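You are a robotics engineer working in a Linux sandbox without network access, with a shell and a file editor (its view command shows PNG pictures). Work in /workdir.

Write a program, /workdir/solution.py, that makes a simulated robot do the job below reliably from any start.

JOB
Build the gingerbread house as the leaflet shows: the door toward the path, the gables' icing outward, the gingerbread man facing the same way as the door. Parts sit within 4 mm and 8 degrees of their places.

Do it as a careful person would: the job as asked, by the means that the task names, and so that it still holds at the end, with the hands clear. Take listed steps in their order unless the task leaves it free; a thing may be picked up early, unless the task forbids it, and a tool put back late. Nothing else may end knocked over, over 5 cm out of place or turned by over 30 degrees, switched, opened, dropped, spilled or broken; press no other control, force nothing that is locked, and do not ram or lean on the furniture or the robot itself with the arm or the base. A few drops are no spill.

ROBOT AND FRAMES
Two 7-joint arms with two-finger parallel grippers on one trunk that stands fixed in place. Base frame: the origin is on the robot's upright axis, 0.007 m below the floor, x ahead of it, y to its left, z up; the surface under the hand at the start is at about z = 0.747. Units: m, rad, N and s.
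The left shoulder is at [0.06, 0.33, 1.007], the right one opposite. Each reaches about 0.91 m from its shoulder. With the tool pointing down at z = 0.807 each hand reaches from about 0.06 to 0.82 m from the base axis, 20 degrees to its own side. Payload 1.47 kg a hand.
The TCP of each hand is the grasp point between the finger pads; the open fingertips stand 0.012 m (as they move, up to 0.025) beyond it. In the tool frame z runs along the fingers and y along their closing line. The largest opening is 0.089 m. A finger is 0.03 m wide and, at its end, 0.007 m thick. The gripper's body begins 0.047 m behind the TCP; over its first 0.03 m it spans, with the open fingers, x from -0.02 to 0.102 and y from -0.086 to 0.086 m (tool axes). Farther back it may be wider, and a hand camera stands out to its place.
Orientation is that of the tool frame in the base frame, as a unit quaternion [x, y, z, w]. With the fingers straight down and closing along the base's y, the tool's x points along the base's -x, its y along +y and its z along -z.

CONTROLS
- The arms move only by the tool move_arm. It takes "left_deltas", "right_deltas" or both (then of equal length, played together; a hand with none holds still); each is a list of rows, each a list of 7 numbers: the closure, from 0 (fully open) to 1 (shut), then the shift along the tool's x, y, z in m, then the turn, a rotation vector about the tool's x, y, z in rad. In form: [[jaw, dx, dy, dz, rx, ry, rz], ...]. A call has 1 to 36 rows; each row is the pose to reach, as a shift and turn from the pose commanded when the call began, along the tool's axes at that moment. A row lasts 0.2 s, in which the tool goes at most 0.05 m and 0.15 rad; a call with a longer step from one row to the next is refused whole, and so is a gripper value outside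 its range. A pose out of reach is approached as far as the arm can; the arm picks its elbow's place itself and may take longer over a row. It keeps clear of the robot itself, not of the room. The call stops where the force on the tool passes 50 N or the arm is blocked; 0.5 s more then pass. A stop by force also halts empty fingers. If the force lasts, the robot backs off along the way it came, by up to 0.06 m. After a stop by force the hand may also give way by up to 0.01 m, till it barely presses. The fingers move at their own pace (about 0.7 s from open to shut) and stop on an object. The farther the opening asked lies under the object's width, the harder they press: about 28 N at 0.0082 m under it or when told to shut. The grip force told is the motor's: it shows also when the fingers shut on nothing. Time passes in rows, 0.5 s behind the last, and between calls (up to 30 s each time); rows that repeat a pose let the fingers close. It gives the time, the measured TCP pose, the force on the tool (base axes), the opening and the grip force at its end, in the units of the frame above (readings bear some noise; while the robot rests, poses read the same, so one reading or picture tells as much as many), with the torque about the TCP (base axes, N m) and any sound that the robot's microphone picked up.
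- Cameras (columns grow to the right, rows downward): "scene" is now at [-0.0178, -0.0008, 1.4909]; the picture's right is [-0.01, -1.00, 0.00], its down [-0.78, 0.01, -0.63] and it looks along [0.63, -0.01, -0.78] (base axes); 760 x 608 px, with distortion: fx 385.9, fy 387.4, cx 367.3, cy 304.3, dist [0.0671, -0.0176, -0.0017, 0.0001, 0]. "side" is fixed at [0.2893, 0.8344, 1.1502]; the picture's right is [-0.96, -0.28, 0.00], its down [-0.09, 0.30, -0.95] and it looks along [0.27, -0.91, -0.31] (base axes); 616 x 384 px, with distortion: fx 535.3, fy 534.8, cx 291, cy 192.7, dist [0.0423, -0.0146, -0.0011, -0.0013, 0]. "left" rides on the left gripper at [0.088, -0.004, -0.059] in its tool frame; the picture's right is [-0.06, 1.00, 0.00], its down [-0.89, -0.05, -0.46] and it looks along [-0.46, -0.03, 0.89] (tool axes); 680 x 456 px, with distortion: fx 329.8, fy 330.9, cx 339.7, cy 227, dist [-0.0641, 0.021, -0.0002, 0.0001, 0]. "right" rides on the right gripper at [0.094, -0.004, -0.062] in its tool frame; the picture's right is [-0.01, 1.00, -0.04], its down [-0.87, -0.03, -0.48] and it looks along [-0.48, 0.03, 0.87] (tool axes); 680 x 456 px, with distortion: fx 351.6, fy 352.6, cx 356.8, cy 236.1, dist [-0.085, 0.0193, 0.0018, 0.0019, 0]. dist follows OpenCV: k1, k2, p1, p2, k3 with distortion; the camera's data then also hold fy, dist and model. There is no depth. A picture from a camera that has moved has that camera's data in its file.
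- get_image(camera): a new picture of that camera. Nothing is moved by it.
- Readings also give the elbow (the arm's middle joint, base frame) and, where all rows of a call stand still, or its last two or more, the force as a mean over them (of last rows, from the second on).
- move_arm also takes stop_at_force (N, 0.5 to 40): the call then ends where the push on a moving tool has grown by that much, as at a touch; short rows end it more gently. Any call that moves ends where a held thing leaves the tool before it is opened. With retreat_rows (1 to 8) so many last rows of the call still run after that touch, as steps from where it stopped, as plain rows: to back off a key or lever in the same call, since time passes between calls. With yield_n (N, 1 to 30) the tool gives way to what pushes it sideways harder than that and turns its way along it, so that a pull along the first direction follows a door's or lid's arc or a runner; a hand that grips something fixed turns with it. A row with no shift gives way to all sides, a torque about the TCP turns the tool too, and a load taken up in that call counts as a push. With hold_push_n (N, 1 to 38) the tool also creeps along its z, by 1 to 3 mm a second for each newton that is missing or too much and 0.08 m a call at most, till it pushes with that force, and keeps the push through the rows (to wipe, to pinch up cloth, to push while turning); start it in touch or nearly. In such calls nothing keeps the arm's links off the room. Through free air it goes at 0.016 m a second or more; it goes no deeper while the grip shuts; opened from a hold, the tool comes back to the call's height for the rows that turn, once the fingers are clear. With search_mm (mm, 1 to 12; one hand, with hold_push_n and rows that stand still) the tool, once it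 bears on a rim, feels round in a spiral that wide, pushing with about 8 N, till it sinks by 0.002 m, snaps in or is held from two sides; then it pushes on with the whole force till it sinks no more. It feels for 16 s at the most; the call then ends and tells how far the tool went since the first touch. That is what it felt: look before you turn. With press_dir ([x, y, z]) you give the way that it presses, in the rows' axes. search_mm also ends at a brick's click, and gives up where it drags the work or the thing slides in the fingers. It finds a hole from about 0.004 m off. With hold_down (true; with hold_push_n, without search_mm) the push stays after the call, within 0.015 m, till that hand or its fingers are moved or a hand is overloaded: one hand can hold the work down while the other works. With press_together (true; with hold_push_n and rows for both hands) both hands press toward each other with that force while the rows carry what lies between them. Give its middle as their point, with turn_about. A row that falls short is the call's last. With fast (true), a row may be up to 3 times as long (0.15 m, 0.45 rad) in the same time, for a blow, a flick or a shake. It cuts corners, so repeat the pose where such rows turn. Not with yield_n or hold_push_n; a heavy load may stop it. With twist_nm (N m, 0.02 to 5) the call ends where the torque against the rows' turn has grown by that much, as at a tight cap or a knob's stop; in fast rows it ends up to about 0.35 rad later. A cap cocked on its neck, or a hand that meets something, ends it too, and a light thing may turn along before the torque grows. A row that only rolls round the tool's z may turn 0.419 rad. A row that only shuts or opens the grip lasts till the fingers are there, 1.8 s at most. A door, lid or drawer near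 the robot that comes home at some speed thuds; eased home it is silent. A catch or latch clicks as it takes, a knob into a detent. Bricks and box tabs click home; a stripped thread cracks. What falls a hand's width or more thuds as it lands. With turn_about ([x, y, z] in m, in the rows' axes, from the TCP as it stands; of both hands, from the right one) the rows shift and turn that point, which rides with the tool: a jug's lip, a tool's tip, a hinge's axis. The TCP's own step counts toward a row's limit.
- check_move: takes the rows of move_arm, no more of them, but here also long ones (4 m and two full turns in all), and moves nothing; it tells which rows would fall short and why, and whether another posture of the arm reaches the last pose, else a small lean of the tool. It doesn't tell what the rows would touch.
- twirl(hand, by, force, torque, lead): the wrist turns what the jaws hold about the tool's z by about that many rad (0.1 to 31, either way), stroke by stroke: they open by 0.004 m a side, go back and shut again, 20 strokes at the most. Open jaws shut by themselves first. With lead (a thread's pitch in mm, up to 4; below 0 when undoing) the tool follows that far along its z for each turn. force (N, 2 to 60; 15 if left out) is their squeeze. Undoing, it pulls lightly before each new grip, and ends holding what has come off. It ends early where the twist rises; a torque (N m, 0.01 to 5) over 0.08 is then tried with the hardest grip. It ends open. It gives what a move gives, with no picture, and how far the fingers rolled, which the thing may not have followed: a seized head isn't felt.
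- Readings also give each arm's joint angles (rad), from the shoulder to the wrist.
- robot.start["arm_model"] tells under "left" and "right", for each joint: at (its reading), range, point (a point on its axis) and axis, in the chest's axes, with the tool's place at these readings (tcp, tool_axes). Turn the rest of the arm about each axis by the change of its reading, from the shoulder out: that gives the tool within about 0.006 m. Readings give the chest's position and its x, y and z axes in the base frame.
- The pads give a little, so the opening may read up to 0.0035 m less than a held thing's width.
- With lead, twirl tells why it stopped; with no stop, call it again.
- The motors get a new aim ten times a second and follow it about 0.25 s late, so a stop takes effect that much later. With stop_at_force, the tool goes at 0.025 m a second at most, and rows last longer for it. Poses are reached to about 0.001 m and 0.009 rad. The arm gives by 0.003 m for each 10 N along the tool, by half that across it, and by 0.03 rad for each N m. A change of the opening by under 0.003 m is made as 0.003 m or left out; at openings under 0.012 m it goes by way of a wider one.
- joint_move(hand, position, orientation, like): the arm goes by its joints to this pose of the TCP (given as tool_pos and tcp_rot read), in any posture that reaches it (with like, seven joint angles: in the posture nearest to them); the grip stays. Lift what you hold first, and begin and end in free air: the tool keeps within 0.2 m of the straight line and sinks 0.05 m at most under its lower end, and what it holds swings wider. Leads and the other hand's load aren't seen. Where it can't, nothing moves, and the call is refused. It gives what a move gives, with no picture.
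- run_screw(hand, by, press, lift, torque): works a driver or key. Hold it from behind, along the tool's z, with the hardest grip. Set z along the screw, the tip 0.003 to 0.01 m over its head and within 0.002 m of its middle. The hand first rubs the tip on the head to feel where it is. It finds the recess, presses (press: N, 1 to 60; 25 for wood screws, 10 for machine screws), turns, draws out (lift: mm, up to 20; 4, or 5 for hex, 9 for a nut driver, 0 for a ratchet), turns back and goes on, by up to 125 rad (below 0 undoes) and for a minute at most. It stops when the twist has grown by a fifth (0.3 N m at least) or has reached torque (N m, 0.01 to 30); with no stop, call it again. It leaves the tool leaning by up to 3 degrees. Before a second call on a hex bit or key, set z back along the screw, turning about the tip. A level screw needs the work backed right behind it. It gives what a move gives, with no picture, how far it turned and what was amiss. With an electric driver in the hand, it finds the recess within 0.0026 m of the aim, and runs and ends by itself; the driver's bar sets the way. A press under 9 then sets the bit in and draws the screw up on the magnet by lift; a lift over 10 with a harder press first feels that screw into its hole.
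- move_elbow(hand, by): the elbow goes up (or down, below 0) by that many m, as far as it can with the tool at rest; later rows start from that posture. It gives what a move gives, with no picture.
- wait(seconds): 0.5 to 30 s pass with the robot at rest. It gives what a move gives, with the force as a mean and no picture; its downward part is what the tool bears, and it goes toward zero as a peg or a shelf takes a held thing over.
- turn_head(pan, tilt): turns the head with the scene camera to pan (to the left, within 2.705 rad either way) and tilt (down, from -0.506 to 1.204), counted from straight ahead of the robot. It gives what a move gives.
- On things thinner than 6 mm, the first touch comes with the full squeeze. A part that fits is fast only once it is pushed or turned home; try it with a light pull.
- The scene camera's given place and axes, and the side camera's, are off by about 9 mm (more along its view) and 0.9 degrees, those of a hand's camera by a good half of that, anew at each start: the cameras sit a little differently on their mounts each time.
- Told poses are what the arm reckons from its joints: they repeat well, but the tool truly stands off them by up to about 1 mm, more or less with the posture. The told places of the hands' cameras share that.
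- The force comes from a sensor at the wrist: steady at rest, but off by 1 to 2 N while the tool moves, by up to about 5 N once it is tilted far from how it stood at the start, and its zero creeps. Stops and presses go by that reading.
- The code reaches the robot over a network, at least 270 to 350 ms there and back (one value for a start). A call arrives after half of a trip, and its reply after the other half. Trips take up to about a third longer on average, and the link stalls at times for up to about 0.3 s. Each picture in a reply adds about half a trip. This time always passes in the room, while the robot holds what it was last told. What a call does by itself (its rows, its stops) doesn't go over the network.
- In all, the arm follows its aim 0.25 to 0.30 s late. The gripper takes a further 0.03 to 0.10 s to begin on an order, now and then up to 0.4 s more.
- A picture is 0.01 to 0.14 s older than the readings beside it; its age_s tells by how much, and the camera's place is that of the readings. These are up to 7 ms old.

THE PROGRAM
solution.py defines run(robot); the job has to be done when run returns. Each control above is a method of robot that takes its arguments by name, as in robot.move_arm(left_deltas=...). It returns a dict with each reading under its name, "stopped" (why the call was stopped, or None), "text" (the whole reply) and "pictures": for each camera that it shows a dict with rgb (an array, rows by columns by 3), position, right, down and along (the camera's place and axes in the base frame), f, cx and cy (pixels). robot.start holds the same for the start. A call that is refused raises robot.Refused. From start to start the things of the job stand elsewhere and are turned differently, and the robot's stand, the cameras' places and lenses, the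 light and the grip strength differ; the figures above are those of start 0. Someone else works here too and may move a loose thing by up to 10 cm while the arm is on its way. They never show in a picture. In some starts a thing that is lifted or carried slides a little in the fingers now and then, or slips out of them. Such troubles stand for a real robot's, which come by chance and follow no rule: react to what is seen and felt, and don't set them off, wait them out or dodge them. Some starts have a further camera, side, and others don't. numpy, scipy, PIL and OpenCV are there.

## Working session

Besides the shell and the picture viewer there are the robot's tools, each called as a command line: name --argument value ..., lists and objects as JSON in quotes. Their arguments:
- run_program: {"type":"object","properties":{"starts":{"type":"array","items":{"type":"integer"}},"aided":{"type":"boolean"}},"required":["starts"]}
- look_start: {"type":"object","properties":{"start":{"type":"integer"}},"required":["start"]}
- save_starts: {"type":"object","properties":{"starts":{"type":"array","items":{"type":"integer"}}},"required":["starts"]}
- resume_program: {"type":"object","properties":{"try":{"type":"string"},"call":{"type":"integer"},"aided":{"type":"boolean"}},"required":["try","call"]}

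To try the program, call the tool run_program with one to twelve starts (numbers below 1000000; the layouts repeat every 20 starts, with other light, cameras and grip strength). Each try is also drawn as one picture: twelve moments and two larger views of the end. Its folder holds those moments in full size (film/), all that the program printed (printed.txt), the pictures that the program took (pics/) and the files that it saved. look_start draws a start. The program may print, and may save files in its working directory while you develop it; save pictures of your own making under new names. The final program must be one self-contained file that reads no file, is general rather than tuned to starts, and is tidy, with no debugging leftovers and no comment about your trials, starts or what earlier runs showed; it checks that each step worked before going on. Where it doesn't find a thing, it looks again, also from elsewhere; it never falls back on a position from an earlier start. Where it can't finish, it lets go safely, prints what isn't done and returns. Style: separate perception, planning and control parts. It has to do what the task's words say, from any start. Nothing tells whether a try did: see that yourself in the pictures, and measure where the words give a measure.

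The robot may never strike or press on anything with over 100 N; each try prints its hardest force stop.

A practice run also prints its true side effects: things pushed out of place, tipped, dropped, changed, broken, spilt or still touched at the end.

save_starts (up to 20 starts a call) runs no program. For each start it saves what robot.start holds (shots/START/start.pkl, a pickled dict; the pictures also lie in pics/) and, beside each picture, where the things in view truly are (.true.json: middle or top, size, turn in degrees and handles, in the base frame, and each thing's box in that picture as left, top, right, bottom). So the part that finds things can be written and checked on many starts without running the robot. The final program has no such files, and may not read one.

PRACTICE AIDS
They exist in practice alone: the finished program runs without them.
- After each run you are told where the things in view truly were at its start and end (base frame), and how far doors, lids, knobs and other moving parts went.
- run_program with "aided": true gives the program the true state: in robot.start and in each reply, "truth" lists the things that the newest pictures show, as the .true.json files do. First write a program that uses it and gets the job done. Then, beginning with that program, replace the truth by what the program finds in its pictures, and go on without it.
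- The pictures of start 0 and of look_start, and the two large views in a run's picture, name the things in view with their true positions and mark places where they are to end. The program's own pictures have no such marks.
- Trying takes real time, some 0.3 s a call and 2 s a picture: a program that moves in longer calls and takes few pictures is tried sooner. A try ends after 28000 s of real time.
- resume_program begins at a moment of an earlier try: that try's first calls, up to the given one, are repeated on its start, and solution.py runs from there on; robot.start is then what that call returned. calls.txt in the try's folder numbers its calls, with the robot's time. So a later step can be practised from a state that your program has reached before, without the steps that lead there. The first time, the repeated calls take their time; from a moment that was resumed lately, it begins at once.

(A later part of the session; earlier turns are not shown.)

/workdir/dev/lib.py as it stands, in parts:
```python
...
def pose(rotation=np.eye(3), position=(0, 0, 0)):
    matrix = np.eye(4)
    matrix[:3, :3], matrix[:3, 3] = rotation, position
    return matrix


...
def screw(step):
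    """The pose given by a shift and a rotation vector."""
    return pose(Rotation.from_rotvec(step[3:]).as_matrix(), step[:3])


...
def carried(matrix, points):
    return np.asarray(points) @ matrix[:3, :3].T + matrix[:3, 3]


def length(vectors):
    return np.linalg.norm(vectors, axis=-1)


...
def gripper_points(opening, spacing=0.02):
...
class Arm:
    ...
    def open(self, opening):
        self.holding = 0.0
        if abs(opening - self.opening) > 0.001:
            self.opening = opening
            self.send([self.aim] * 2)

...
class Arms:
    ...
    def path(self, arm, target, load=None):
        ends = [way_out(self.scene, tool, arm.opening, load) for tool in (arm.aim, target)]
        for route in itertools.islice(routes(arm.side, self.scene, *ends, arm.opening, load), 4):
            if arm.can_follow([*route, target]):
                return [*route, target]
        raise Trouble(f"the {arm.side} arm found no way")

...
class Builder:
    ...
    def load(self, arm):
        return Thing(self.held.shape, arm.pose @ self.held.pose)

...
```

```bash
cd /workdir; cat src/40_control.py src/50_survey.py
```

```text
# ======================================================================================
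# Control
# ======================================================================================

SQUEEZE = 0.0055  # an opening so far under a part's width holds it without breaking it
MOST_ROWS = 36
PARKED_JOINTS = (-0.6, -0.5, 0.0, 2.2, 0.0, 1.4, -1.8)


class Trouble(Exception):
    """A step did not go as planned."""


class Arm:
    """One arm. Rows count from the commanded pose, which is tracked as aim; pose is the measured one."""

    def __init__(self, robot, side):
        self.robot, self.side, self.model, self.camera = robot, side, robot.start["arm_model"][side], Camera()
        self.read(robot.start)
        self.camera.mount = inverse(self.pose) @ camera_pose(robot.start["pictures"][side])
        self.aim = self.pose
        self.opening = FULL_OPENING
        self.holding = 0.0  # the width of what it holds

    def read(self, reply):
        angles, rotation = reply[f"{self.side}_joint angles"], Rotation.from_quat(reply[f"{self.side}_tcp_rot"])
        chest = pose(np.transpose(reply["chest axes"]), reply["chest position"])
        self.motions = joint_motions(self.model, chest, angles)
        self.correction = screw(self.motions @ self.camera.errors[6:])
        self.pose = self.correction @ pose(rotation.as_matrix(), reply[f"{self.side}_tool_pos"])
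        self.width = reply[f"{self.side}_width"]
        self.squeeze = reply[f"{self.side}_gripper_force"]
        self.twist = abs(angles[2])

    def deltas(self, poses):
        jaw = np.clip(1 - self.opening / FULL_OPENING, 0, 1)
        steps = inverse(self.aim) @ np.array(poses)
        turns = Rotation.from_matrix(steps[:, :3, :3]).as_rotvec()
        for before, this in zip(turns, turns[1:]):  # count on past half a turn
            this[:] = min(this, this - 2 * np.pi * unit(this), key=lambda option: length(option - before))
        return {f"{self.side}_deltas": np.c_[np.full(len(steps), jaw), steps[:, :3, 3], turns].tolist()}

    def can_follow(self, poses):
        rows = in_steps([self.aim, *poses], 0.05)
        rows = [rows[k] for k in np.unique(np.linspace(0, len(rows) - 1, MOST_ROWS).round().astype(int))]
        try:
            return "fall short" not in self.robot.check_move(**self.deltas(rows))["text"]
        except self.robot.Refused:
            return False

    def follow(self, poses, step=0.04, touch=None):
        """Moves through the poses and settles. With touch (N) it stops at such a push, and tells whether it did."""
        rows = in_steps([self.aim, *poses], step)
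        rows += rows[-1:] * 2
        while rows:
            call = list(itertools.takewhile(lambda row: angle_between(row, self.aim) < 170, rows[:MOST_ROWS]))
            if self.send(call, stop_at_force=touch) if touch else self.send(call):
                return True
            rows = rows[len(call):]
        return False

    def stroke(self, way):
        """Moves slowly by the way while the fingertips bear down lightly."""
        count = int(np.ceil(length(way) / 0.028))
        for _ in range(count):
            rows = [self.aim] * 6 + in_steps([self.aim, pose(position=way / count) @ self.aim], 0.001)
            self.send(rows, hold_push_n=4, press_dir=(-self.aim[2, :3]).tolist())
            self.aim = self.pose

    def send(self, rows, **options):
        try:
            reply = self.robot.move_arm(**self.deltas(rows), **options)
        except self.robot.Refused as refusal:
            raise Trouble(f"a move was refused: {refusal}") from None
        told = inverse(self.correction) @ np.array([self.aim, rows[-1]])
        self.read(reply)
        start, goal = self.correction @ told
        stopped, travel = reply["stopped"] or "", (goal - start)[:3, 3]
        touched, error = "as much as was asked" in stopped, difference(self.pose, goal, goal[:3, 3])
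        arrived = not stopped and "out of reach" not in reply["text"] and length(error[:3]) < 0.008
        if arrived:  # the joints stick a little, so one reading moves the aim only part of the way
            gains = np.repeat([min(0.3 + 5 * length(travel), 0.8), 0.2], 3)
            self.aim = about(goal[:3, 3], screw(gains * error)) @ goal
        elif touched and angle_between(start, goal) < 2:
            self.aim = pose(position=unit(travel) * dot((self.pose - start)[:3, 3], unit(travel))) @ start
        else:
            self.aim = self.pose
        if self.holding and ("left the tool" in stopped or self.squeeze < 2.5):
            self.holding = 0.0
            raise Trouble("the part slipped out of the fingers")
        if self.holding and abs(self.width - self.holding) > 0.002:
            self.holding = self.width
            raise Trouble("the part turned in the fingers")
        if not (arrived or touched):
            raise Trouble(f"the {self.side} arm was held up")
        return touched

    def work_upward(self, height):
        """Rises bit by bit, as far as joints at their ends allow each time."""
        for _ in range(20):
            if self.aim[2, 3] < height - 0.02:
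                with suppress(Trouble):
                    self.follow([shift(z=0.04) @ self.aim])

    def untwist(self):
        """Goes to its parking place by the joints, which undoes the twist that the upper arm gathers over time."""
        target = parking(self.side)
        with suppress(self.robot.Refused):
            self.read(self.robot.joint_move(hand=self.side, position=target[:3, 3].tolist(), like=list(PARKED_JOINTS),
                                            orientation=Rotation.from_matrix(target[:3, :3]).as_quat().tolist()))
            self.aim = self.pose
        if not self.parked:
            raise Trouble(f"the {self.side} arm was held up")

    @property
    def parked(self):
        return length((self.pose - parking(self.side))[:3, 3]) < 0.02

    def unwind(self):
        """Turns the wrist away from the end of its range."""
        wound = self.model["at"][6] * np.sign(np.dot(self.model["axis"][6], self.model["tool_axes"][2]))
        self.follow([self.aim @ turn("z", np.degrees(np.clip(wound, -1.8, 1.8) - wound))])

    def open(self, opening):
        self.holding = 0.0
        if abs(opening - self.opening) > 0.001:
            self.opening = opening
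            self.send([self.aim] * 2)

    def close_on(self, width):
        """Grips, and tells whether something of that width is between the pads."""
        self.open(width - SQUEEZE)
        if self.squeeze > 4 and abs(self.width - width) < 0.004:
            self.holding = self.width
        return bool(self.holding)


class Arms:
    """Both arms: one works while the other is parked."""

    def __init__(self, robot, scene):
        self.scene = scene
        self.both = {side: Arm(robot, side) for side in SHOULDERS}

    def take_turn(self, side):
        arm = self.both[side]
        self.park(self.other(side))
        if arm.twist > 1.2 and not arm.holding:
            self.park(arm)
        return arm

    def other(self, side):
        return next(arm for arm in self.both.values() if arm.side != side)

    def park(self, arm):
        try:
            if not arm.parked:
                arm.follow(self.path(arm, parking(arm.side)))
        except Trouble:
            arm.work_upward(parking(arm.side)[2, 3])
        if arm.twist > 0.35 or not arm.parked:
            arm.untwist()

    def can_make(self, move):
        """Whether the arm can make the move from where it is, or else from its parking place, where it then goes."""
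        arm = self.take_turn(move.side)
        while not arm.can_follow(trial_path(arm.side, arm.aim, move.tools)):
            if arm.parked:
                return False
            self.park(arm)
        return True

    def path(self, arm, target, load=None):
        ends = [way_out(self.scene, tool, arm.opening, load) for tool in (arm.aim, target)]
        for route in itertools.islice(routes(arm.side, self.scene, *ends, arm.opening, load), 4):
            if arm.can_follow([*route, target]):
                return [*route, target]
        raise Trouble(f"the {arm.side} arm found no way")

    def go(self, arm, target):
        """Takes an empty hand to the target, if need be by way of its parking place."""
        try:
            arm.follow(self.path(arm, target))
        except Trouble:
            self.park(arm)
            arm.follow(self.path(arm, target))

    def carry(self, arm, target, load):
        """Travels gently with a load (points in the tool frame), and tells whether that touched something."""
        return arm.follow(self.path(self.take_turn(arm.side), target, load), 0.012, touch=3.5)


# ======================================================================================
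# The job
# ======================================================================================

WORK_AREA = rectangle(0.5, 0.7, 0.65)
# Viewpoints round the base, as the wrist's roll, the slant, the side and the distance.
CALIBRATION_VIEWS = ((2.2, 35, -20, 0.30), (1.1, 12, -90, 0.26), (0, 12, 180, 0.32), (0, 35, 0, 0.30),
                     (-1.1, 38, 70, 0.27), (-2.2, 8, 0, 0.30))
# Viewpoints over a stretch of table, as the place along it, the slant and the side.
SCAN_VIEWS = ((-0.09, 30, -90), (-0.06, 10, 0), (-0.09, 35, 70), (0, 28, 180), (0.08, 35, -90), (0.06, 5, 0),
              (0.08, 35, 90), (0, 30, 0))
ROUND_VIEWS = ((0, 52, 0), (0, 12, 45), (0, 52, 90), (0, 30, 135), (0, 52, 180), (0, 12, 225), (0, 52, 270),
               (0, 30, 315))


class Surveyor:
    """Takes pictures and keeps the scene up to date."""

    def __init__(self, robot, scene, arms):
        self.robot, self.scene, self.arms = robot, scene, arms
        self.head_camera = Camera()

    def picture(self, arm):
        picture = self.robot.get_image(camera=arm.side)["pictures"][arm.side]
        arm.pose = arm.correction @ camera_pose(picture) @ inverse(arm.camera.mount)
        return View(picture, arm.camera, Thing(gripper(round(arm.width, 3), False), arm.pose), arm.motions)

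    def head_picture(self, pan, tilt):
        self.robot.turn_head(pan=pan, tilt=tilt)
        return View(self.robot.get_image(camera="scene")["pictures"]["scene"], self.head_camera)

    def face(self, arm, target, slant, azimuth, distance, roll=None):
        """Points a hand's camera at the target from about that side, and tells whether it could."""
        options = viewpoints(arm.side, self.scene, arm.aim, arm.camera.mount, arm.opening, target, slant,
                             azimuth, distance, roll)
        for tool in itertools.islice(options, 6):
            with suppress(Trouble):
                self.arms.go(arm, tool)
                return True
        return False

    def look(self, arm, *viewpoint):
        """A list with the view from there, or an empty one."""
        return [self.picture(arm)] if self.face(arm, *viewpoint) else []

    def find_fixtures(self):
        """Finds the base, the boards and the leaflet, and corrects the hands' cameras on the base."""
        scene = self.scene
        for pan, tilt in ((0, 0.9), (0.35, 0.8), (-0.35, 0.8), (0, 1.1), (0, 0.65)):
            view, scene.fixtures = self.head_picture(pan, tilt), []
            for shape in (BASE, RACK_BOARD, ROOF_BOARD, LEAFLET):
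                scene.fixtures += filter(None, [find_fixture(shape, [view], WORK_AREA, scene.table, scene.fixtures)])
            if scene.fixture(BASE) and self.calibrate():
                return
        raise Trouble("the house base was not found")

    def calibrate(self):
        base, views = self.scene.fixture(BASE), []
        for side, outward in (("right", -1), ("left", 1)):
            arm, home = self.arms.take_turn(side), bearing(SHOULDERS[side] - base.middle)
            for roll, slant, azimuth, distance in CALIBRATION_VIEWS:
                views += self.look(arm, base.middle, slant, home + outward * azimuth, distance, -outward * roll)
        found = calibrated(base, views)
        if found:
            offset, self.scene.table = (found.middle - base.middle)[:2], found.pose[2, 3] - SLAB
            for thing in self.scene.fixtures:
                thing.pose = shift(*offset, self.scene.table - thing.points[:, 2].min()) @ thing.pose
            base.pose = found.pose
        return bool(found)

    def scan(self, frame, tour):
        """Views of a stretch of table along the frame's y, and its corners. Parts that are gone are struck off."""
        scene, centre = self.scene, frame[:3, 3]
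        arm = self.arms.take_turn(min(SHOULDERS, key=lambda side: length(SHOULDERS[side] - centre)))
        views = [view for place, slant, azimuth in tour for view in self.look(
            arm, carried(frame, (0, place, 0.03)), slant, bearing(frame[:3, 0]) + azimuth, 0.27)]
        shown = [thing for thing in scene.things() if length(thing.middle - centre) < 0.2]
        if scene.fixture(BASE) not in shown:  # the house is only measured together with its base
            shown = set(shown) - set(scene.house())
        for fixture in scene.fixtures:
            if fixture in shown and fixture.shape is not LEAFLET:
                self.relocate(fixture, views)
        for part in sorted(scene.parts, key=lambda part: -part.middle[2]):
            if part in shown and self.confirm(part, views) is False:
                scene.parts.remove(part)
                scene.lost.append(part)
        corners = rectangle(0.18, 0.23 if tour is SCAN_VIEWS else 0.18)
        return views, corners @ frame[:2, :2].T + centre[:2]

    def search(self, near=None):
        """Finds the missing parts: first near the given point, then on the boards, then all over the table."""
        def around(point):
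            height = scene.table + 0.6 * max(0, point[2] - scene.table - 0.03)
            return [(pose(scene.fixture(BASE).pose[:3, :3], (*point[:2], height)), ROUND_VIEWS)]

        scene = self.scene
        rounds = [[(board.pose, SCAN_VIEWS) for board in map(scene.fixture, (ROOF_BOARD, RACK_BOARD)) if board]]
        rounds += [[(shift(x, y, scene.table), SCAN_VIEWS)] for y in (0, 0.33, -0.33) for x in (0.62, 0.35)]
        if near is not None:
            rounds.sort(key=lambda frames: min((length((frame[:3, 3] - near)[:2]) for frame, _ in frames), default=0))
            rounds.insert(0, around(near))
        rounds += [[(frame @ turn("z", 25), tour) for frame, tour in frames] for frames in rounds[:3]]
        scene.unseen = TALLEST
        while rounds and len(scene.lost) < 2 * len(STEPS):
            count = len(scene.lost)
            find_parts(scene, [self.scan(*frame) for frame in rounds.pop(0)])
            if not scene.missing():
                scene.lost, scene.unseen = [], 0.0
                return
            rounds[:0] = [around(part.middle) for part in scene.lost[count:] if part.shape in scene.missing()][:1]
        raise Trouble("not found: " + ", ".join(shape.name for shape in scene.missing()))

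    def find_afresh(self, shape):
        """Forgets the loose parts of that shape and searches for them."""
        house = self.scene.house()
        for part in [part for part in self.scene.parts if part.shape is shape and part not in house]:
            self.scene.parts = [other for other in self.scene.parts if other is not part]
            self.search(part.middle)

    def call_witness(self, arm, part):
        """Brings the other hand to where it sees a held part's side."""
        other = self.arms.other(arm.side)
        home, normal = bearing(SHOULDERS[other.side] - part.middle), bearing(arm.pose[:3, 1])
        off = (home - normal + 90) % 180 - 90
        self.scene.visitors = [Thing(gripper(round(arm.width, 3), True), arm.pose), part]
        self.face(other, part.middle, 58, home - off + np.clip(off, -45, 45), 0.3)
        self.scene.visitors = []

    def confirm(self, part, views):
        """Whether the part is about where it was thought to be, which corrects that; None if too little shows."""
        others = self.scene.things(without=[part])
        share = visible_share(part, views, others)
        if share < HIDDEN or part in self.scene.enclosed():
            return None
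        found = refitted(part, views, others)
        rigour = min(1, share / GLIMPSED) if len(views) > 1 else 1 / (1 + part.false_alarms)
        confirmed = bool(found.score > rigour * DOUBTFUL)
        if confirmed:
            part.pose = found.pose
        return confirmed

    def seems_moved(self, part, views):
        before = copy(part)
        moved = self.confirm(part, views) is False or apart(part, before) > 0.0025
        part.pose = before.pose
        return moved

    def confirm_base(self, views, others=()):
        """Whether the base is about where it was thought to be, which corrects that."""
        scene = self.scene
        base = scene.fixture(BASE)
        found = fitted(base, views, [*scene.things(without=[base]), *others], STANDING, (8, 5, 3, 2))
        if found.score > DOUBTFUL:
            scene.move(base, found.pose)
        return found.score > DOUBTFUL

    def relocate(self, fixture, views):
        found = refitted_fixture(fixture, views, self.scene.things(without=[fixture]), self.scene.table)
        if found.score > DOUBTFUL:
            self.scene.move(fixture, found.pose)
```

```bash
cd /workdir; cat src/60_job.py; cat dev/trace.py; cat dev/snap.py; cat dev/brief.sh dev/lg.sh dev/calls.py; cat /tmp/t9.py
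```

```text
# Shifts (along and across the part) to try, in turn, when it lands on a rim.
FEELING = ((0, 0), (0, 1), (0, -1), (1, 0), (-1, 0), (1, 1), (-1, -1), (1, -1), (-1, 1), (0, 2), (0, -2), (2, 0),
           (-2, 0))


class Builder:
    """Fills the places in the leaflet's order, one checked move at a time."""

    def __init__(self, robot):
        self.scene = Scene(table=0.745)
        self.arms = Arms(robot, self.scene)
        self.surveyor = Surveyor(robot, self.scene, self.arms)
        self.held = None  # the part in the fingers, with its pose in the tool frame
        self.attempts = [[] for _ in STEPS]  # the moves made for each step; None where there was none to make

    def build(self):
        for arm in self.arms.both.values():
            arm.unwind()
            self.arms.park(arm)
        self.surveyor.find_fixtures()
        self.surveyor.search()
        while None in self.scene.house() or not self.inspect():
            step = self.scene.house().index(None)
            if len(self.attempts[step]) >= 16:
                raise Trouble(f"the {STEPS[step][0].name} would not go in its place")
            self.advance(step)

    def advance(self, step):
        """Moves a part into the step's place, or to where it can be gripped better, or out of the way."""
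        move = self.choose(step, list(filter(None, self.attempts[step]))) or self.choose(step, [])
        self.attempts[step].append(move)
        if move is None:
            print(f"{STEPS[step][0].name}: it cannot be gripped where it seems to be")
            return self.surveyor.find_afresh(STEPS[step][0])
        arm = self.arms.both[move.side]
        try:
            if not move.grip.width:
                return self.drag(arm, move)
            self.take(arm, move)
            self.put(arm, move)
        except Trouble as trouble:
            print(f"{move.part.shape.name}: {trouble}")
            self.recover(arm, move)
        else:
            self.check(arm, move)

    def choose(self, step, earlier):
        """The best move that its arm can make and that does not repeat earlier ones, or None."""
        refused = []
        for move in next_moves(self.scene, step):
            if len(refused) < 25 and not move.repeats(earlier) and not any(map(move.resembles, refused)):
                if self.arms.can_make(move):
                    return move
                refused.append(move)
        return None

    def drag(self, arm, move):
        start, end = move.tools
        arm.open(move.grip.opening)
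        self.arms.go(arm, start @ shift(z=-HOVER))
        if not arm.follow([start, shift(z=-0.012) @ start], 0.003, touch=2.5):
            raise Trouble("the fingers missed it")
        arm.stroke((end - start)[:3, 3])
        self.release(arm, move.grip)
        self.surveyor.search(carried(move.entry[-1], move.part.shape.middle))

    def take(self, arm, move):
        part, grip = move.part, move.grip
        tool = inverse(part.pose) @ move.origin @ grip.tool
        arm.open(grip.opening)
        self.arms.go(arm, part.pose @ tool @ shift(z=-HOVER))
        for back in (0.038, 0.0):
            if self.surveyor.confirm(part, [self.surveyor.picture(arm)]) is False:
                part.false_alarms += 1
                raise Trouble("it is not where it was")
            ahead = part.pose @ tool @ shift(z=(inverse(part.pose @ tool) @ arm.aim)[2, 3])
            if arm.follow([ahead, part.pose @ tool @ shift(z=-back)], 0.008, touch=4):
                if length((arm.aim - part.pose @ tool)[:3, 3]) > 0.003:
                    raise Trouble("the fingers met something")
                arm.follow([shift(z=0.001) @ arm.aim])
        if not arm.close_on(grip.width):
            raise Trouble("the fingers missed it")
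        x, _, z = (inverse(arm.pose) @ part.pose @ tool)[:3, 3]
        self.scene.parts.remove(part)
        self.held = Thing(squeezed(part.shape, grip), shift(x, 0, z) @ inverse(grip.tool))
        arm.follow([shift(z=LIFT) @ arm.aim], 0.005)

    def tool_for(self, place):
        return place @ inverse(self.held.pose)

    def load(self, arm):
        return Thing(self.held.shape, arm.pose @ self.held.pose)

    def sight(self, arm, at_base):
        """Measures the held part, and the base with it. The other hand looks too, unless it is parked."""
        scene, surveyor, base = self.scene, self.surveyor, self.scene.fixture(BASE)
        own, *views = [surveyor.picture(hand) for hand in (arm, self.arms.other(arm.side)) if not hand.parked]
        part = self.load(arm)
        for view in views:
            view.visitor = Thing(gripper(round(arm.width, 3), True), arm.pose)
        others = [*scene.things(without=[base]), part]
        with_base = [view for view in (own, *views) if at_base and visible_share(base, [view], others) > HIDDEN / 2]
        if with_base and not any(surveyor.confirm_base(some, [part]) for some in (with_base[:1], with_base)):
            surveyor.relocate(base, with_base)
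            raise Trouble("the base is not where it was")
        for view in with_base[1:]:
            anchor(view, base, others)
        found = fitted_in_hand(part, arm.pose, [own, *views], scene.things())
        if views and found.score < 0.7 * DOUBTFUL:
            raise Trouble("it does not show as it was gripped")
        self.held.pose = inverse(arm.pose) @ found.pose

    def carry(self, arm, place):
        """Brings the held part to the place; if it touches something on the way, it has slid down."""
        for _ in range(4):
            if not self.arms.carry(arm, self.tool_for(place), self.held.points):
                return
            arm.follow([shift(z=0.012) @ arm.aim], 0.005)
            self.surveyor.call_witness(arm, self.load(arm))
            self.sight(arm, False)
        raise Trouble("it keeps meeting something on its way")

    def put(self, arm, move):
        base, shape = self.scene.fixture(BASE), move.part.shape
        *way, seat = [inverse(base.pose) @ place for place in move.entry]
        self.carry(arm, shift(z=0.02) @ move.entry[0])
        self.surveyor.call_witness(arm, self.load(arm))
        self.sight(arm, move.final)
        tools = [self.tool_for(place) for place in move.entry]
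        slid = apart(self.held, Thing(shape, inverse(move.grip.tool))) > 0.005
        if move.final and slid and crowding_along(tools, move.grip, self.scene.points(), self.scene.table) >= IMPOSSIBLE:
            raise Trouble("it has slid too far in the fingers")
        if not arm.can_follow(tools):
            self.arms.take_turn(arm.side)
        for leg in itertools.pairwise([way[0], *way]):
            if arm.follow([self.tool_for(base.pose @ place) for place in leg], 0.006, touch=4):
                raise Trouble("it met something on its way in")
            self.sight(arm, move.final)
        along, across = {STICK: (0.0006, 0.0006), SIDE_WALL: (0.0004, 0.001)}.get(shape, (0.0015, 0.001))
        for x, y in FEELING:
            aside = pose(position=(base.pose @ seat)[:3, :3] @ (x * along, y * across, 0) * (1, 1, 0))
            height = self.lower(arm, aside @ base.pose @ seat)
            if height < 0.0045 or not move.final:
                break
            arm.follow([shift(z=max(0.003, LIFT - height)) @ arm.aim], 0.004)
            self.sight(arm, True)
        else:
            raise Trouble("it does not go in")
        move.part.pose = base.pose @ seat
        self.scene.parts.append(move.part)
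        self.release(arm, move.grip)

    def lower(self, arm, place):
        """Lowers the held part until it touches, and tells how high over the place it stays."""
        tool = self.tool_for(place)
        arm.follow([shift(z=max(0.0, (arm.aim - tool)[2, 3])) @ tool], 0.004)
        if not arm.follow([shift(z=-0.007) @ tool], 0.0012, touch=4):
            raise Trouble("nothing bears it")
        return (arm.pose - tool)[2, 3]

    def release(self, arm, grip):
        self.held = None
        arm.open(grip.opening)
        arm.follow([arm.aim @ shift(z=-HOVER)], 0.012)

    def recover(self, arm, move):
        """Ends with free fingers and with all parts found."""
        if arm.holding:
            with suppress(Trouble):
                self.set_aside(arm, move)
        near = move.part.middle if self.held is None else self.load(arm).middle
        with suppress(Trouble):
            if arm.holding:
                arm.follow([shift(z=-0.2) @ arm.aim], 0.002, touch=3)
        with suppress(Trouble):
            self.release(arm, move.grip)
        self.surveyor.search(near * (1, 1, 0))

    def set_aside(self, arm, move):
        """Backs out of the entry, and sets the held part down on a free place."""
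        self.arms.take_turn(arm.side)
        distances = [apart(self.load(arm), Thing(move.part.shape, place)) for place in move.entry[:-1]]
        if min(distances) < 0.035:
            arm.follow([self.tool_for(place) for place in move.entry[np.argmin(distances)::-1]], 0.006, touch=8)
        move.part.pose = self.load(arm).pose
        for entry in ways_to_set_down(self.scene, move.part, arm.side, move.grip)[:4]:
            if arm.can_follow(trial_path(arm.side, arm.aim, [self.tool_for(entry[-1])])):
                return self.put(arm, replace(move, entry=entry, final=False))

    def check(self, arm, move):
        """Looks at a part that was just let go and at its neighbours; from all sides, if anything seems amiss."""
        scene, surveyor, part = self.scene, self.surveyor, move.part
        outward = part.middle - carried(scene.fixture(BASE).pose, (0, RIDGE_Y - 0.005, 0))
        views = [surveyor.picture(arm)]
        views += surveyor.look(self.arms.take_turn(arm.side), part.middle, 40, bearing(outward), 0.23)
        surveyor.confirm_base(views)
        doubted = surveyor.confirm(part, views) is False or (move.final and part not in scene.house())
        if not doubted and mistaken(part, views, scene.things(without=[part])):
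            scene.parts = [other for other in scene.parts
                           if other is not part and {other.shape, part.shape} != set(GABLES)]
        neighbours = [other for other in scene.parts if 0 < length(other.middle - part.middle) < 0.12]
        if doubted or scene.missing() or any(surveyor.seems_moved(other, views) for other in neighbours):
            surveyor.search(part.middle)

    def inspect(self):
        """Looks at the house from all sides, and tells whether all parts are in their places."""
        self.surveyor.search(carried(self.scene.fixture(BASE).pose, (0, RIDGE_Y / 2, RIDGE_Z / 2)))
        return None not in self.scene.house()

    def finish(self):
        for arm in self.arms.both.values():
            with suppress(Trouble):
                self.arms.park(arm)
        undone = [shape.name for (shape, _), part in zip(STEPS, self.scene.house()) if part is None]
        print("Not in place: " + ", ".join(undone) if undone else "The gingerbread house is built.")


def run(robot):
    builder = Builder(robot)
    try:
        builder.build()
    except Trouble as trouble:
        print(f"Stopped: {trouble}.")
    builder.finish()
import pickle as _pk, time as _time, traceback as _tb
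np.set_printoptions(precision=1,suppress=True,linewidth=200)
_LOG=[];_S=dict(t=0,n=0,truth=None,q={},b=None,wait=0);_PICS={};_SNAP=[]
def log(*a): _LOG.append('%d %.0f '%(_S['n'],_S['t'])+' '.join(' '.join(map(str,a)).split()))
def _q(side): return 'q%s'%np.array(_S['q'].get(side,[]))
class Recorder:
    def __init__(s,robot): s.r=robot;s.start=robot.start;s.Refused=robot.Refused;s.rec=[]
    def __getattr__(s,name):
        def f(**kw):
            _S['n']+=1;t=_time.time()
            try: rep=getattr(s.r,name)(**kw)
            except s.Refused as e: log('REFUSED',e);raise
            _S['wait']+=_time.time()-t
            s.rec.append((_S['n'],name,kw,{k:v for k,v in rep.items() if k not in('pictures',)}));_S['t']=rep.get('time',_S['t'])
            if name=='joint_move': log('untwist',kw['hand'],_q(kw['hand']),'>',np.array(rep[kw['hand']+'_joint angles']))
            for side in SHOULDERS:
                if side+'_joint angles' in rep: _S['q'][side]=rep[side+'_joint angles']
            if name=='get_image':
                _S['truth']=rep.get('truth');p=rep['pictures'][kw['camera']]
                _PICS[_S['n']]=dict(p,cam=kw['camera'],rgb=cv2.imencode('.webp',p['rgb'],[cv2.IMWRITE_WEBP_QUALITY,101])[1] if 0 else cv2.imencode('.png',p['rgb'],[cv2.IMWRITE_PNG_COMPRESSION,1])[1])
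            if name=='check_move' and 'fall short' in rep['text']:
                x=rep['text'];log('veto',x[:5],x[x.find('(')+1:].split(';')[0].replace('(1 is at the shoulder)',''),_q(x.split()[0]))
            if name!='check_move':
                snd=[l for l in rep['text'].split('\n') if 'sound' in l.lower() or 'heard' in l.lower()]
                if snd or (rep.get('stopped') and 'as much as' not in rep['stopped']) or 'out of reach' in rep['text']: log('!!',rep.get('stopped'),snd,'OOR' if 'out of reach' in rep['text'] else '')
            return rep
        return f
def _snap(kind,views=(),**extra):
    sc=_S['b'].scene
    _SNAP.append(dict(kind=kind,n=_S['n'],table=sc.table,unseen=sc.unseen,fixtures=[(t.shape.name,t.pose) for t in sc.fixtures],parts=[(t.shape.name,t.pose) for t in sc.parts],
        views=[(v.n,v.pose,v.visitor.pose if v.visitor else None) for v in views],truth=_S['truth'],**extra))
def _vs(thing):
    c=[t for t in _S['truth'] or [] if t['name'].split()[-1]==thing.shape.name.split()[-1]]
    if not c: return 'tilt %.1f'%np.degrees(np.arccos(min(1,thing.pose[2,2])))
    t=min(c,key=lambda t:length(t['centre']-thing.middle))
    return 'T-me %s tilt %d/%.1f'%(((t['centre']-thing.middle)@thing.pose[:3,:3]*1e3),t.get('tilt',0),np.degrees(np.arccos(min(1,thing.pose[2,2]))))
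def _d(a,b,c,R):
    d=difference(a,b,c);return '%s%s'%(d[:3]@R*1e3,np.degrees(d[3:]@R))
def _wrap(cls,name):
    def deco(g):
        f=getattr(cls,name) if cls else globals()[name]
        def h(*a,**k): return g(f,*a,**k)
        setattr(cls,name,h) if cls else globals().__setitem__(name,h)
    return deco
@_wrap(Builder,'build')
def _(f,s): _S['b']=s;return f(s)
@_wrap(View,'__init__')
def _(f,s,p,c,hand=None,*a):
    f(s,p,c,hand,*a);s.n=_S['n']
    if hand: _PICS[s.n].update(motions=s.motions,tool=hand.pose,width=_S['b'].arms.both[_PICS[s.n]['cam']].width)
@_wrap(Builder,'choose')
def _(f,s,step,*a):
    log('=====',step,STEPS[step][0].name);_snap('plan',step=step);t=_time.time();m=f(s,step,*a)
    if m is None: log('NO MOVE');return m
    T=m.origin@m.grip.tool;U=m.entry[-1]@m.grip.tool
    log('plan',m.side,m.part.shape.name,'w%.0f pen%.1f cost %.1f tilt %.0f>%.0f'%(m.grip.width*1e3,m.grip.penalty,m.cost,np.degrees(np.arccos(-T[2,2].clip(-1,1))),np.degrees(np.arccos(-U[2,2].clip(-1,1)))),'from',m.part.middle*1e3,'' if m.final else 'REGRIP %s'%(m.entry[-1][:3,3]*1e3),'%.0fs'%(_time.time()-t),_q(m.side));return m
@_wrap(None,'refitted')
def _(f,th,views,others):
    _snap('refit',views,name=th.shape.name,pose=th.pose);r=f(th,views,others);log('refit',th.shape.name,len(views),'%.2f'%r.score,_d(r.pose,th.pose,th.middle,th.pose[:3,:3]),_vs(r));return r
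@_wrap(None,'refitted_fixture')
def _(f,th,views,*a):
    r=f(th,views,*a);log('fixture',th.shape.name,len(views),'%.2f'%r.score,_d(r.pose,th.pose,th.middle,th.pose[:3,:3]));return r
@_wrap(None,'fitted_in_hand')
def _(f,th,tool,views,others):
    _snap('hand',views,name=th.shape.name,pose=th.pose,tool=tool,edges=th.shape.edges);r=f(th,tool,views,others);log('hand',len(views),'%.2f'%r.score,_d(r.pose,th.pose,th.middle,th.pose[:3,:3]),_vs(r));return r
@_wrap(None,'mistaken')
def _(f,th,views,others):
    r=f(th,views,others)
    if len(th.shape.icing): log('icing',r,'%.1f'%icing_evidence(th,views,others),[round(float(w.score),1) for s in (GABLES if th.shape in GABLES else [th.shape]) for w in decorations(th,s,views,others)])
    return r
@_wrap(Surveyor,'confirm_base')
def _(f,s,views,o=()):
    b=s.scene.fixture(BASE);P=b.pose;_snap('base',views);r=f(s,views,o);log('base',r,'sh %.2f'%visible_share(b,views,[*s.scene.things(without=[b]),*o]),'%.2f'%support(b,views,[*s.scene.things(without=[b]),*o]),_d(b.pose,P,b.middle,P[:3,:3]));return r
@_wrap(Builder,'lower')
def _(f,s,arm,place):
    r=f(s,arm,place);log('lower %.1f'%(r*1e3),'err',_d(arm.pose@s.held.pose,place,place[:3,3],place[:3,:3]),_q(arm.side));return r
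@_wrap(Arm,'close_on')
def _(f,s,w):
    r=f(s,w);log('close',r,s.width,s.squeeze);return r
@_wrap(Arms,'carry')
def _(f,s,arm,target,load):
    r=f(s,arm,target,load);log('carry','TOUCHED' if r else 'ok',arm.pose[:3,3]*1e3);return r
@_wrap(Surveyor,'scan')
def _(f,s,frame,*a):
    old=list(s.scene.parts);r=f(s,frame,*a);_snap('scan',r[0],corners=r[1])
    log('scan',frame[:3,3]*1e3,len(r[0]),'lost',[p.shape.name for p in old if p not in s.scene.parts]);return r
@_wrap(None,'adopt')
def _(f,scene,guesses,views,least):
    old=list(scene.parts);f(scene,guesses,views,least)
    if scene.missing() or len(old)<11: log('stage',len(guesses),least)
    for p in scene.parts:
        if p not in old: log('found',p.shape.name,p.middle*1e3,'up',p.pose[2,:3].round(2).tolist(),'%.2f %.2f %.2f'%(support(p,views,scene.things(without=[p])),credibility(p,views,scene.things(without=[p])),p.score))
@_wrap(None,'anchor')
def _(f,view,base,others):
    P=view.pose;f(view,base,others);log('anchor',_d(view.pose,P,base.middle,base.pose[:3,:3]),'slant %.0f'%np.degrees(np.arccos(-view.pose[2,2])))
@_wrap(Trouble,'__init__')
def _(f,s,*a): log('TROUBLE',*a);return f(s,*a)
@_wrap(Builder,'finish')
def _(f,s):
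    b=s.scene.fixture(BASE)
    log('final',[(sh.name[:4],((p.middle-carried(b.pose@pl,sh.middle))@b.pose[:3,:3]*1e3).round(1).tolist()) for (sh,pl),p in zip(STEPS,s.scene.house()) if p])
    return f(s)
_run=run
def run(robot):
    r=Recorder(robot);t=_time.time()
    try: _run(r)
    except Exception: _LOG.append(_tb.format_exc());print(_tb.format_exc()[-600:])
    finally:
        log('END real %.0f waiting %.0f pics %d'%(_time.time()-t,_S['wait'],len(_PICS)));open('log.txt','w').write('\n'.join(_LOG)+'\n');sv=_S['b'].surveyor
        _pk.dump(dict(rec=r.rec,snaps=_SNAP,cams={k:(c.mount,c.errors,c.white) for k,c in [('scene',sv.head_camera),*((k,a.camera) for k,a in sv.arms.both.items())]}),open('rec.pkl','wb'))
        ks=list(_PICS)
        for i in range(0,len(ks),50): _pk.dump({k:_PICS[k] for k in ks[i:i+50]},open('pics%d.pkl'%(i//50),'wb'))
from data import *
NAMED={s.name:s for s in SH.values()}
AM=pickle.load(open('/workdir/shots/0/start.pkl','rb'))['arm_model']
class Run:
    def __init__(s,name):
        s.dir=glob.glob(f'/workdir/runs/{name}')[0];s.__dict__.update(pickle.load(open(s.dir+'/rec.pkl','rb')));s.pics={}
        for f in glob.glob(s.dir+'/pics*.pkl'): s.pics.update(pickle.load(open(f,'rb')))
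        s.old=hasattr(s,'mounts')
        s.cameras={k:Camera(s.mounts.get(k),np.r_[difference(v[0],IDENTITY,np.zeros(3)),np.zeros(7)],v[1]) if s.old else Camera(*v) for k,v in s.cams.items()}
        for n,p in s.pics.items():
            if 'motions' not in p: p['motions']=joint_motions(AM[p['cam']],shift(z=1.007),next(e[3] for e in s.rec[::-1] if e[0]<n and 'left_joint angles' in e[3])[p['cam']+'_joint angles']) if 'tool' in p else np.zeros((6,7))
    def rgb(s,n): return cv2.imdecode(s.pics[n]['rgb'],1)
    def view(s,n,told=None,visitor=None):
        p=s.pics[n];v=View(dict(p,rgb=s.rgb(n)),s.cameras[p['cam']],Thing(gripper(round(p['width'],3),False),p['tool']) if 'tool' in p else None,p['motions']);v.n=n;v.cam=p['cam']
        if told is not None: v.pose=told@screw(v.camera.errors[:6]) if s.old else told
        if visitor is not None: v.visitor=Thing(gripper(.008,True),visitor)
        return v
    def find(s,kind,n,name=None): return next(x for x in s.snaps if x['kind']==kind and x['n']==n and name in(None,x.get('name')))
    def get(s,kind,n=None,name=None):
        x=kind if isinstance(kind,dict) else s.find(kind,n,name)
        sc=Scene(x['table'],[Thing(NAMED[k],P) for k,P in x['fixtures']],[Thing(NAMED[k],P) for k,P in x['parts']],unseen=x['unseen'])
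        return sc,[s.view(*v) for v in x['views']],x
    def sheet(s,ns,out='/tmp/a.png',cols=2):
        save(out,[s.rgb(n) for n in ns],cols)
#!/bin/bash
# brief.sh RUNPREFIX : unusual events only
for d in /workdir/runs/$1*; do echo "== $(basename $d) $(grep -c ' lower ' $d/log.txt) lowers, $(grep -c ' plan ' $d/log.txt) plans, $(grep -c ' scan ' $d/log.txt) scans"; grep -E "REGRIP|TROUBLE|!!|NO MOVE|TOUCHED|lost \['|Error|icing True" $d/log.txt | grep -v -E "injected|INJECT|left the tool" | sed 's/ q\[.*//; s/from \[[^]]*\]//; s/REGRIP.*/REGRIP/' | cut -c1-130 | awk '{k=$0; sub(/^[0-9]+ [0-9]+ /,"",k); if(k==p){n++}else{if(n)print "   x"n+1; n=0; print}; p=k} END{if(n)print "   x"n+1}'; done
#!/bin/bash
awk -v a=$2 -v b=$3 '$1>=a && $1<=b' /workdir/runs/$1/log.txt | grep -v -E " stage | untwist | veto |=====|${4:-zzzz}" | sed 's/ q\[.*//' | cut -c1-160
import sys,pickle,glob
r=pickle.load(open(glob.glob('/workdir/runs/'+sys.argv[1])[0]+'/rec.pkl','rb'))['rec'];a,b=int(sys.argv[2]),int(sys.argv[3])
for n,name,kw,rep in r:
    if a<=n<=b and name not in('check_move','get_image'):
        s=kw.get('hand') or ('left' if 'left_deltas' in kw else 'right')
        print(n,name,s,{k:(len(v) if 'deltas' in k else v) for k,v in kw.items() if k in('left_deltas','right_deltas','stop_at_force','hold_push_n')},*[rep.get(s+k) for k in('_tool_pos','_wrist_force','_width','_joint angles','_elbow')],(rep.get('stopped') or '')[:90],[l[:200] for l in rep['text'].split('\n') if 'out of reach' in l] or '')
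import sys;sys.path.insert(0,'/workdir/dev')
from snap import *
def P(e,s): return pose(Rotation.from_quat(e[s+'_tcp_rot']).as_matrix(),e[s+'_tool_pos'])
for d in sorted(glob.glob('/workdir/runs/03[46]*')):
    try: R=pickle.load(open(d+'/rec.pkl','rb'))
    except Exception: continue
    out=[]
    for n,name,kw,e in R['rec']:
        if name=='move_arm' and length(np.subtract(e['left_tool_pos'],e['right_tool_pos']))<.4:
            a,b=(carried(P(e,s),gripper_points(round(e[s+'_width'],2),.01)) for s in SHOULDERS)
            dd,i=KDTree(a).query(b);k=dd.argmin();out.append((round(dd[k]*1e3),n,(carried(inverse(P(e,'left')),a[i[k]])*1e3).round().astype(int).tolist(),(carried(inverse(P(e,'right')),b[k])*1e3).round().astype(int).tolist()))
    print(d[-7:],sorted(out)[:1],[o for o in out if d[-2:]=='84' and o[1] in(180,291)])
```

```bash
cd /workdir; cat > dev/gap.py <<'EOF'
# gap.py RUNGLOB : least gap between the two hands over all rows
import sys;sys.path.insert(0,'/workdir/dev')
from snap import *
def P(e,s): return pose(Rotation.from_quat(e[s+'_tcp_rot']).as_matrix(),e[s+'_tool_pos'])
for d in sorted(glob.glob('/workdir/runs/'+sys.argv[1]+'*')):
    try: R=pickle.load(open(d+'/rec.pkl','rb'))
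    except Exception: continue
    out=[];last=None
    for n,name,kw,e in R['rec']:
        if name=='move_arm' and last is not None:
            s='left' if 'left_deltas' in kw else 'right';o='right' if s=='left' else 'left'
            rows=[P(last,s)@screw(np.array(r[1:])) for r in kw[s+'_deltas']]
            if e['stopped']:
                k=int(np.argmin([length((r-P(e,s))[:3,3]) for r in rows]));rows=rows[:k]+[P(e,s)]
            if min(length((r-P(e,o))[:3,3]) for r in rows)<.55:
                T=KDTree(carried(P(e,o),gripper_points(round(e[o+'_width'],2),.01)));g=gripper_points(round(e[s+'_width'],2),.01)
                ds=[T.query(carried(r,g),distance_upper_bound=.1)[0].min() for r in rows];k=int(np.argmin(ds))
                if ds[k]<.1: out.append((round(ds[k]*1e3),n,s[0],'%d/%d'%(k+1,len(rows)),round(min(ds[0],.1)*1e3)))
        if 'left_tool_pos' in e: last=e
    out.sort()
    print(d[-7:],out[:2],'mid:',[o for o in out if o[0]<o[4]-5 and o[3].split('/')[0]!=o[3].split('/')[1] and int(o[3].split('/')[1])-int(o[3].split('/')[0])>3][:3])
EOF
python3 dev/gap.py 036
```

```text
start80 [(3, 213, 'l', '3/7', 8), (5, 217, 'l', '2/15', 6)] mid: [(37, 184, 'l', '3/7', 43), (41, 247, 'l', '9/15', 59)]
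start81 [(24, 120, 'l', '5/7', 33), (24, 154, 'l', '5/7', 30)] mid: []
start82 [(34, 209, 'l', '13/15', 95), (35, 167, 'r', '25/27', 100)] mid: []
start83 [(3, 222, 'l', '13/15', 55), (3, 225, 'l', '1/7', 3)] mid: [(36, 177, 'l', '11/15', 63)]
start84 [(1, 180, 'r', '12/15', 55), (1, 255, 'r', '2/7', 3)] mid: []
start85 [(1, 223, 'l', '13/15', 49), (1, 226, 'l', '1/7', 1)] mid: [(42, 345, 'l', '5/36', 56)]
start86 [(1, 221, 'l', '3/7', 3), (1, 225, 'l', '13/15', 4)] mid: []
start87 [(2, 377, 'l', '3/7', 3), (3, 339, 'r', '2/7', 3)] mid: []
start88 [(7, 189, 'l', '5/7', 29), (23, 192, 'r', '1/18', 23)] mid: [(26, 180, 'l', '6/15', 38)]
start89 [(1, 210, 'l', '13/15', 58), (1, 213, 'l', '1/7', 1)] mid: []
start90 [(1, 178, 'r', '2/15', 2), (2, 174, 'r', '5/7', 9)] mid: []
start99 [(16, 211, 'l', '13/15', 70), (17, 214, 'l', '1/7', 17)] mid: []
```

```bash
cd /workdir; python3 dev/calls.py 036_start85 372 413 | cut -c1-260; dev/lg.sh 036_start85 370 440
```

```text
372 move_arm right {'right_deltas': 2} [0.2991, -0.5002, 1.0704] [0.4, 0.2, -0.3] 0.0195 [-0.161, -0.679, -0.316, 2.3, -0.199, 1.494, -1.616] [-0.0859, -0.323, 1.2659]  
374 move_arm right {'right_deltas': 23} [0.2975, 0.2631, 0.852] [0.6, 0.2, -0.7] 0.0195 [0.75, 0.597, 0.478, 1.709, -0.201, 0.677, -0.387] [0.192, -0.174, 1.2229]  
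376 move_arm right {'right_deltas': 5, 'stop_at_force': 4} [0.2952, 0.2674, 0.8375] [0.7, 0.3, -0.3] 0.0195 [0.768, 0.628, 0.466, 1.703, -0.215, 0.651, -0.375] [0.1951, -0.1669, 1.2171]  
378 move_arm right {'right_deltas': 8, 'stop_at_force': 4} [0.2942, 0.2772, 0.8013] [0.5, 0.2, -0.4] 0.0195 [0.81, 0.714, 0.429, 1.674, -0.248, 0.593, -0.346] [0.2008, -0.1498, 1.197]  
379 move_arm right {'right_deltas': 2} [0.2942, 0.2772, 0.8013] [0.5, 0.1, -0.3] 0.0075 [0.81, 0.714, 0.429, 1.674, -0.248, 0.593, -0.346] [0.2008, -0.1498, 1.197]  
380 move_arm right {'right_deltas': 6} [0.2938, 0.2768, 0.818] [0.3, 0.2, -0.6] 0.0075 [0.801, 0.684, 0.442, 1.67, -0.237, 0.627, -0.349] [0.198, -0.1549, 1.204]  
382 move_arm right {'right_deltas': 36, 'stop_at_force': 3.5} [0.3889, -0.0221, 0.8366] [0.3, 0.4, -0.2] 0.0075 [0.035, 0.094, 0.654, 2.416, 0.319, 0.538, -1.211] [0.1281, -0.2961, 1.295]  
383 move_arm right {'right_deltas': 15, 'stop_at_force': 3.5} [0.4481, -0.0839, 0.8397] [0.9, 0.2, -0.5] 0.0075 [-0.082, 0.141, 0.569, 2.332, 0.302, 0.632, -1.497] [0.1471, -0.309, 1.2911]  
385 move_arm left {'left_deltas': 17} [0.3811, 0.0487, 0.9806] [0.9, -0.7, 0.6] 0.0428 [0.323, -0.452, 0.265, 2.595, 0.885, 0.651, -2.887] [-0.0231, 0.3431, 1.2929]  
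389 move_arm right {'right_deltas': 6, 'stop_at_force': 4} [0.4481, -0.0848, 0.8206] [0.4, 0.2, -0.7] 0.0075 [-0.066, 0.19, 0.557, 2.344, 0.267, 0.576, -1.473] [0.161, -0.3089, 1.2862]  
392 move_arm right {'right_deltas': 7, 'stop_at_force': 4} [0.4674, -0.0675, 0.8212] [0.2, 0.2, -0.6] 0.0075 [-0.028, 0.264, 0.534, 2.251, 0.199, 0.592, -1.405] [0.1811, -0.3072, 1.2779]  
395 move_arm right {'right_deltas': 3} [0.4675, -0.0675, 0.8213] [0.3, 0.1, -0.5] 0.0075 [-0.03, 0.264, 0.534, 2.251, 0.199, 0.592, -1.407] [0.1811, -0.3072, 1.2779]  
396 move_arm right {'right_deltas': 23, 'stop_at_force': 4} [0.4682, -0.0669, 0.8022] [0.4, 0.3, -0.1] 0.0075 [-0.016, 0.314, 0.522, 2.257, 0.176, 0.539, -1.4] [0.1941, -0.306, 1.272] stopped in row 19 (right hand): the force on the tool changed by as much as 
397 move_arm right {'right_deltas': 2} [0.4682, -0.0669, 0.8022] [0.4, 0.4, -0.8] 0.02 [-0.016, 0.314, 0.522, 2.257, 0.175, 0.539, -1.398] [0.1941, -0.306, 1.272]  
398 move_arm right {'right_deltas': 7} [0.4704, -0.0809, 0.8551] [0.7, 0.3, -0.5] 0.02 [-0.073, 0.173, 0.546, 2.241, 0.244, 0.695, -1.45] [0.1558, -0.31, 1.2879]  
401 move_arm left {'left_deltas': 17} [0.2991, 0.4995, 1.0726] [0.6, -0.7, 0.1] 0.0428 [-0.604, -0.639, -0.005, 2.302, -0.01, 1.471, -1.822] [-0.049, 0.2549, 1.2739]  
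403 move_arm right {'right_deltas': 27} [0.4313, -0.0997, 0.913] [0.7, 0.4, -1.0] 0.02 [-0.066, -0.236, 0.586, 2.498, 0.431, 0.609, 1.393] [0.0359, -0.2989, 1.3021]  
404 move_arm right {'right_deltas': 5} [0.4268, -0.102, 0.9201] [0.3, 0.3, -0.6] 0.02 [-0.105, -0.293, 0.63, 2.522, 0.476, 0.613, 1.726] [0.0189, -0.2952, 1.3]  
407 move_arm right {'right_deltas': 25} [0.2998, -0.5005, 1.0695] [0.6, 0.5, -0.4] 0.02 [0.176, -0.773, -0.525, 2.286, -0.354, 1.557, -1.436] [-0.1048, -0.386, 1.2479]  
408 joint_move right {} [0.3002, -0.4998, 1.0702] [0.6, 0.5, -0.2] 0.02 [-0.581, -0.632, -0.023, 2.304, -0.016, 1.468, -1.815] [-0.05, -0.2592, 1.274]  
410 move_arm left {'left_deltas': 2} [0.2985, 0.4994, 1.0722] [0.6, -0.6, 0.0] 0.0195 [-0.602, -0.641, -0.007, 2.304, -0.01, 1.473, -1.822] [-0.0501, 0.255, 1.273]  
412 move_arm left {'left_deltas': 14} [0.2887, 0.1604, 0.8415] [0.5, -0.2, 0.2] 0.0195 [-0.592, -0.529, 1.44, 2.52, 0.19, 1.124, -0.859] [-0.029, 0.2081, 1.264]  
371 801 plan right gingerbread man w8 pen0.1 cost 1.0 tilt 15>15 from [294.6 283.2 779. ] 8s
375 809 refit gingerbread man 1 0.83 [ 0. -1.3 -0. ][0.1 0. 0. ] tilt 0.4
377 811 refit gingerbread man 1 1.02 [-0.1 0. 0. ][ 0. -0. -0.4] tilt 0.4
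379 816 close True 0.0075 23.4
383 840 carry ok [448.1 -83.9 839.7]
387 844 base True sh 0.42 1.28 [-0. 0.6 0. ][-0. -0. 0.]
387 844 anchor [ 0. 1.4 -0.2][-0. -0. -0.1] slant 46
387 844 hand 2 0.94 [-1. 0.1 -0.6][0.1 0.3 0.4] tilt 0.3
391 849 base True sh 0.42 1.27 [-0.2 -0. -0. ][-0. 0. 0.]
391 849 anchor [-0.1 1.3 -0.2][-0. -0. -0.] slant 46
391 849 hand 2 0.87 [-0.1 0. 0.1][0. 0. 0.] tilt 0.2
394 854 base True sh 0.31 1.40 [0. 0.1 0.1][-0. -0. -0.]
394 854 anchor [-0.1 1.4 0. ][-0. -0. -0.1] slant 46
394 854 hand 2 0.95 [ 0. -0. 0.1][ 0. -0. 0.1] tilt 0.3
396 862 lower -1.5 err [-0.2 0.4 -1.5][-0.1 -0.1 0.1]
405 879 base True sh 0.61 1.12 [ 0.1 -0.1 -0.1][0. 0. 0.]
405 879 refit gingerbread man 2 0.80 [ 0.4 0.1 -0.3][ 0.1 -0. -0.6] tilt 0.1
405 879 icing False 4.6 [4.6, 0.0]
405 879 refit roof panel 2 0.88 [ 0. 0.1 -0.2][-0. 0.2 -0. ] tilt 35.0
409 892 plan left tree w8 pen0.1 cost 0.6 tilt 30>30 from [285.7 198.7 782.1] 12s
413 898 refit tree 1 0.42 [-0. 0.6 0. ][-0. -0. -0.4] tilt 0.6
413 898 TROUBLE it is not where it was
```

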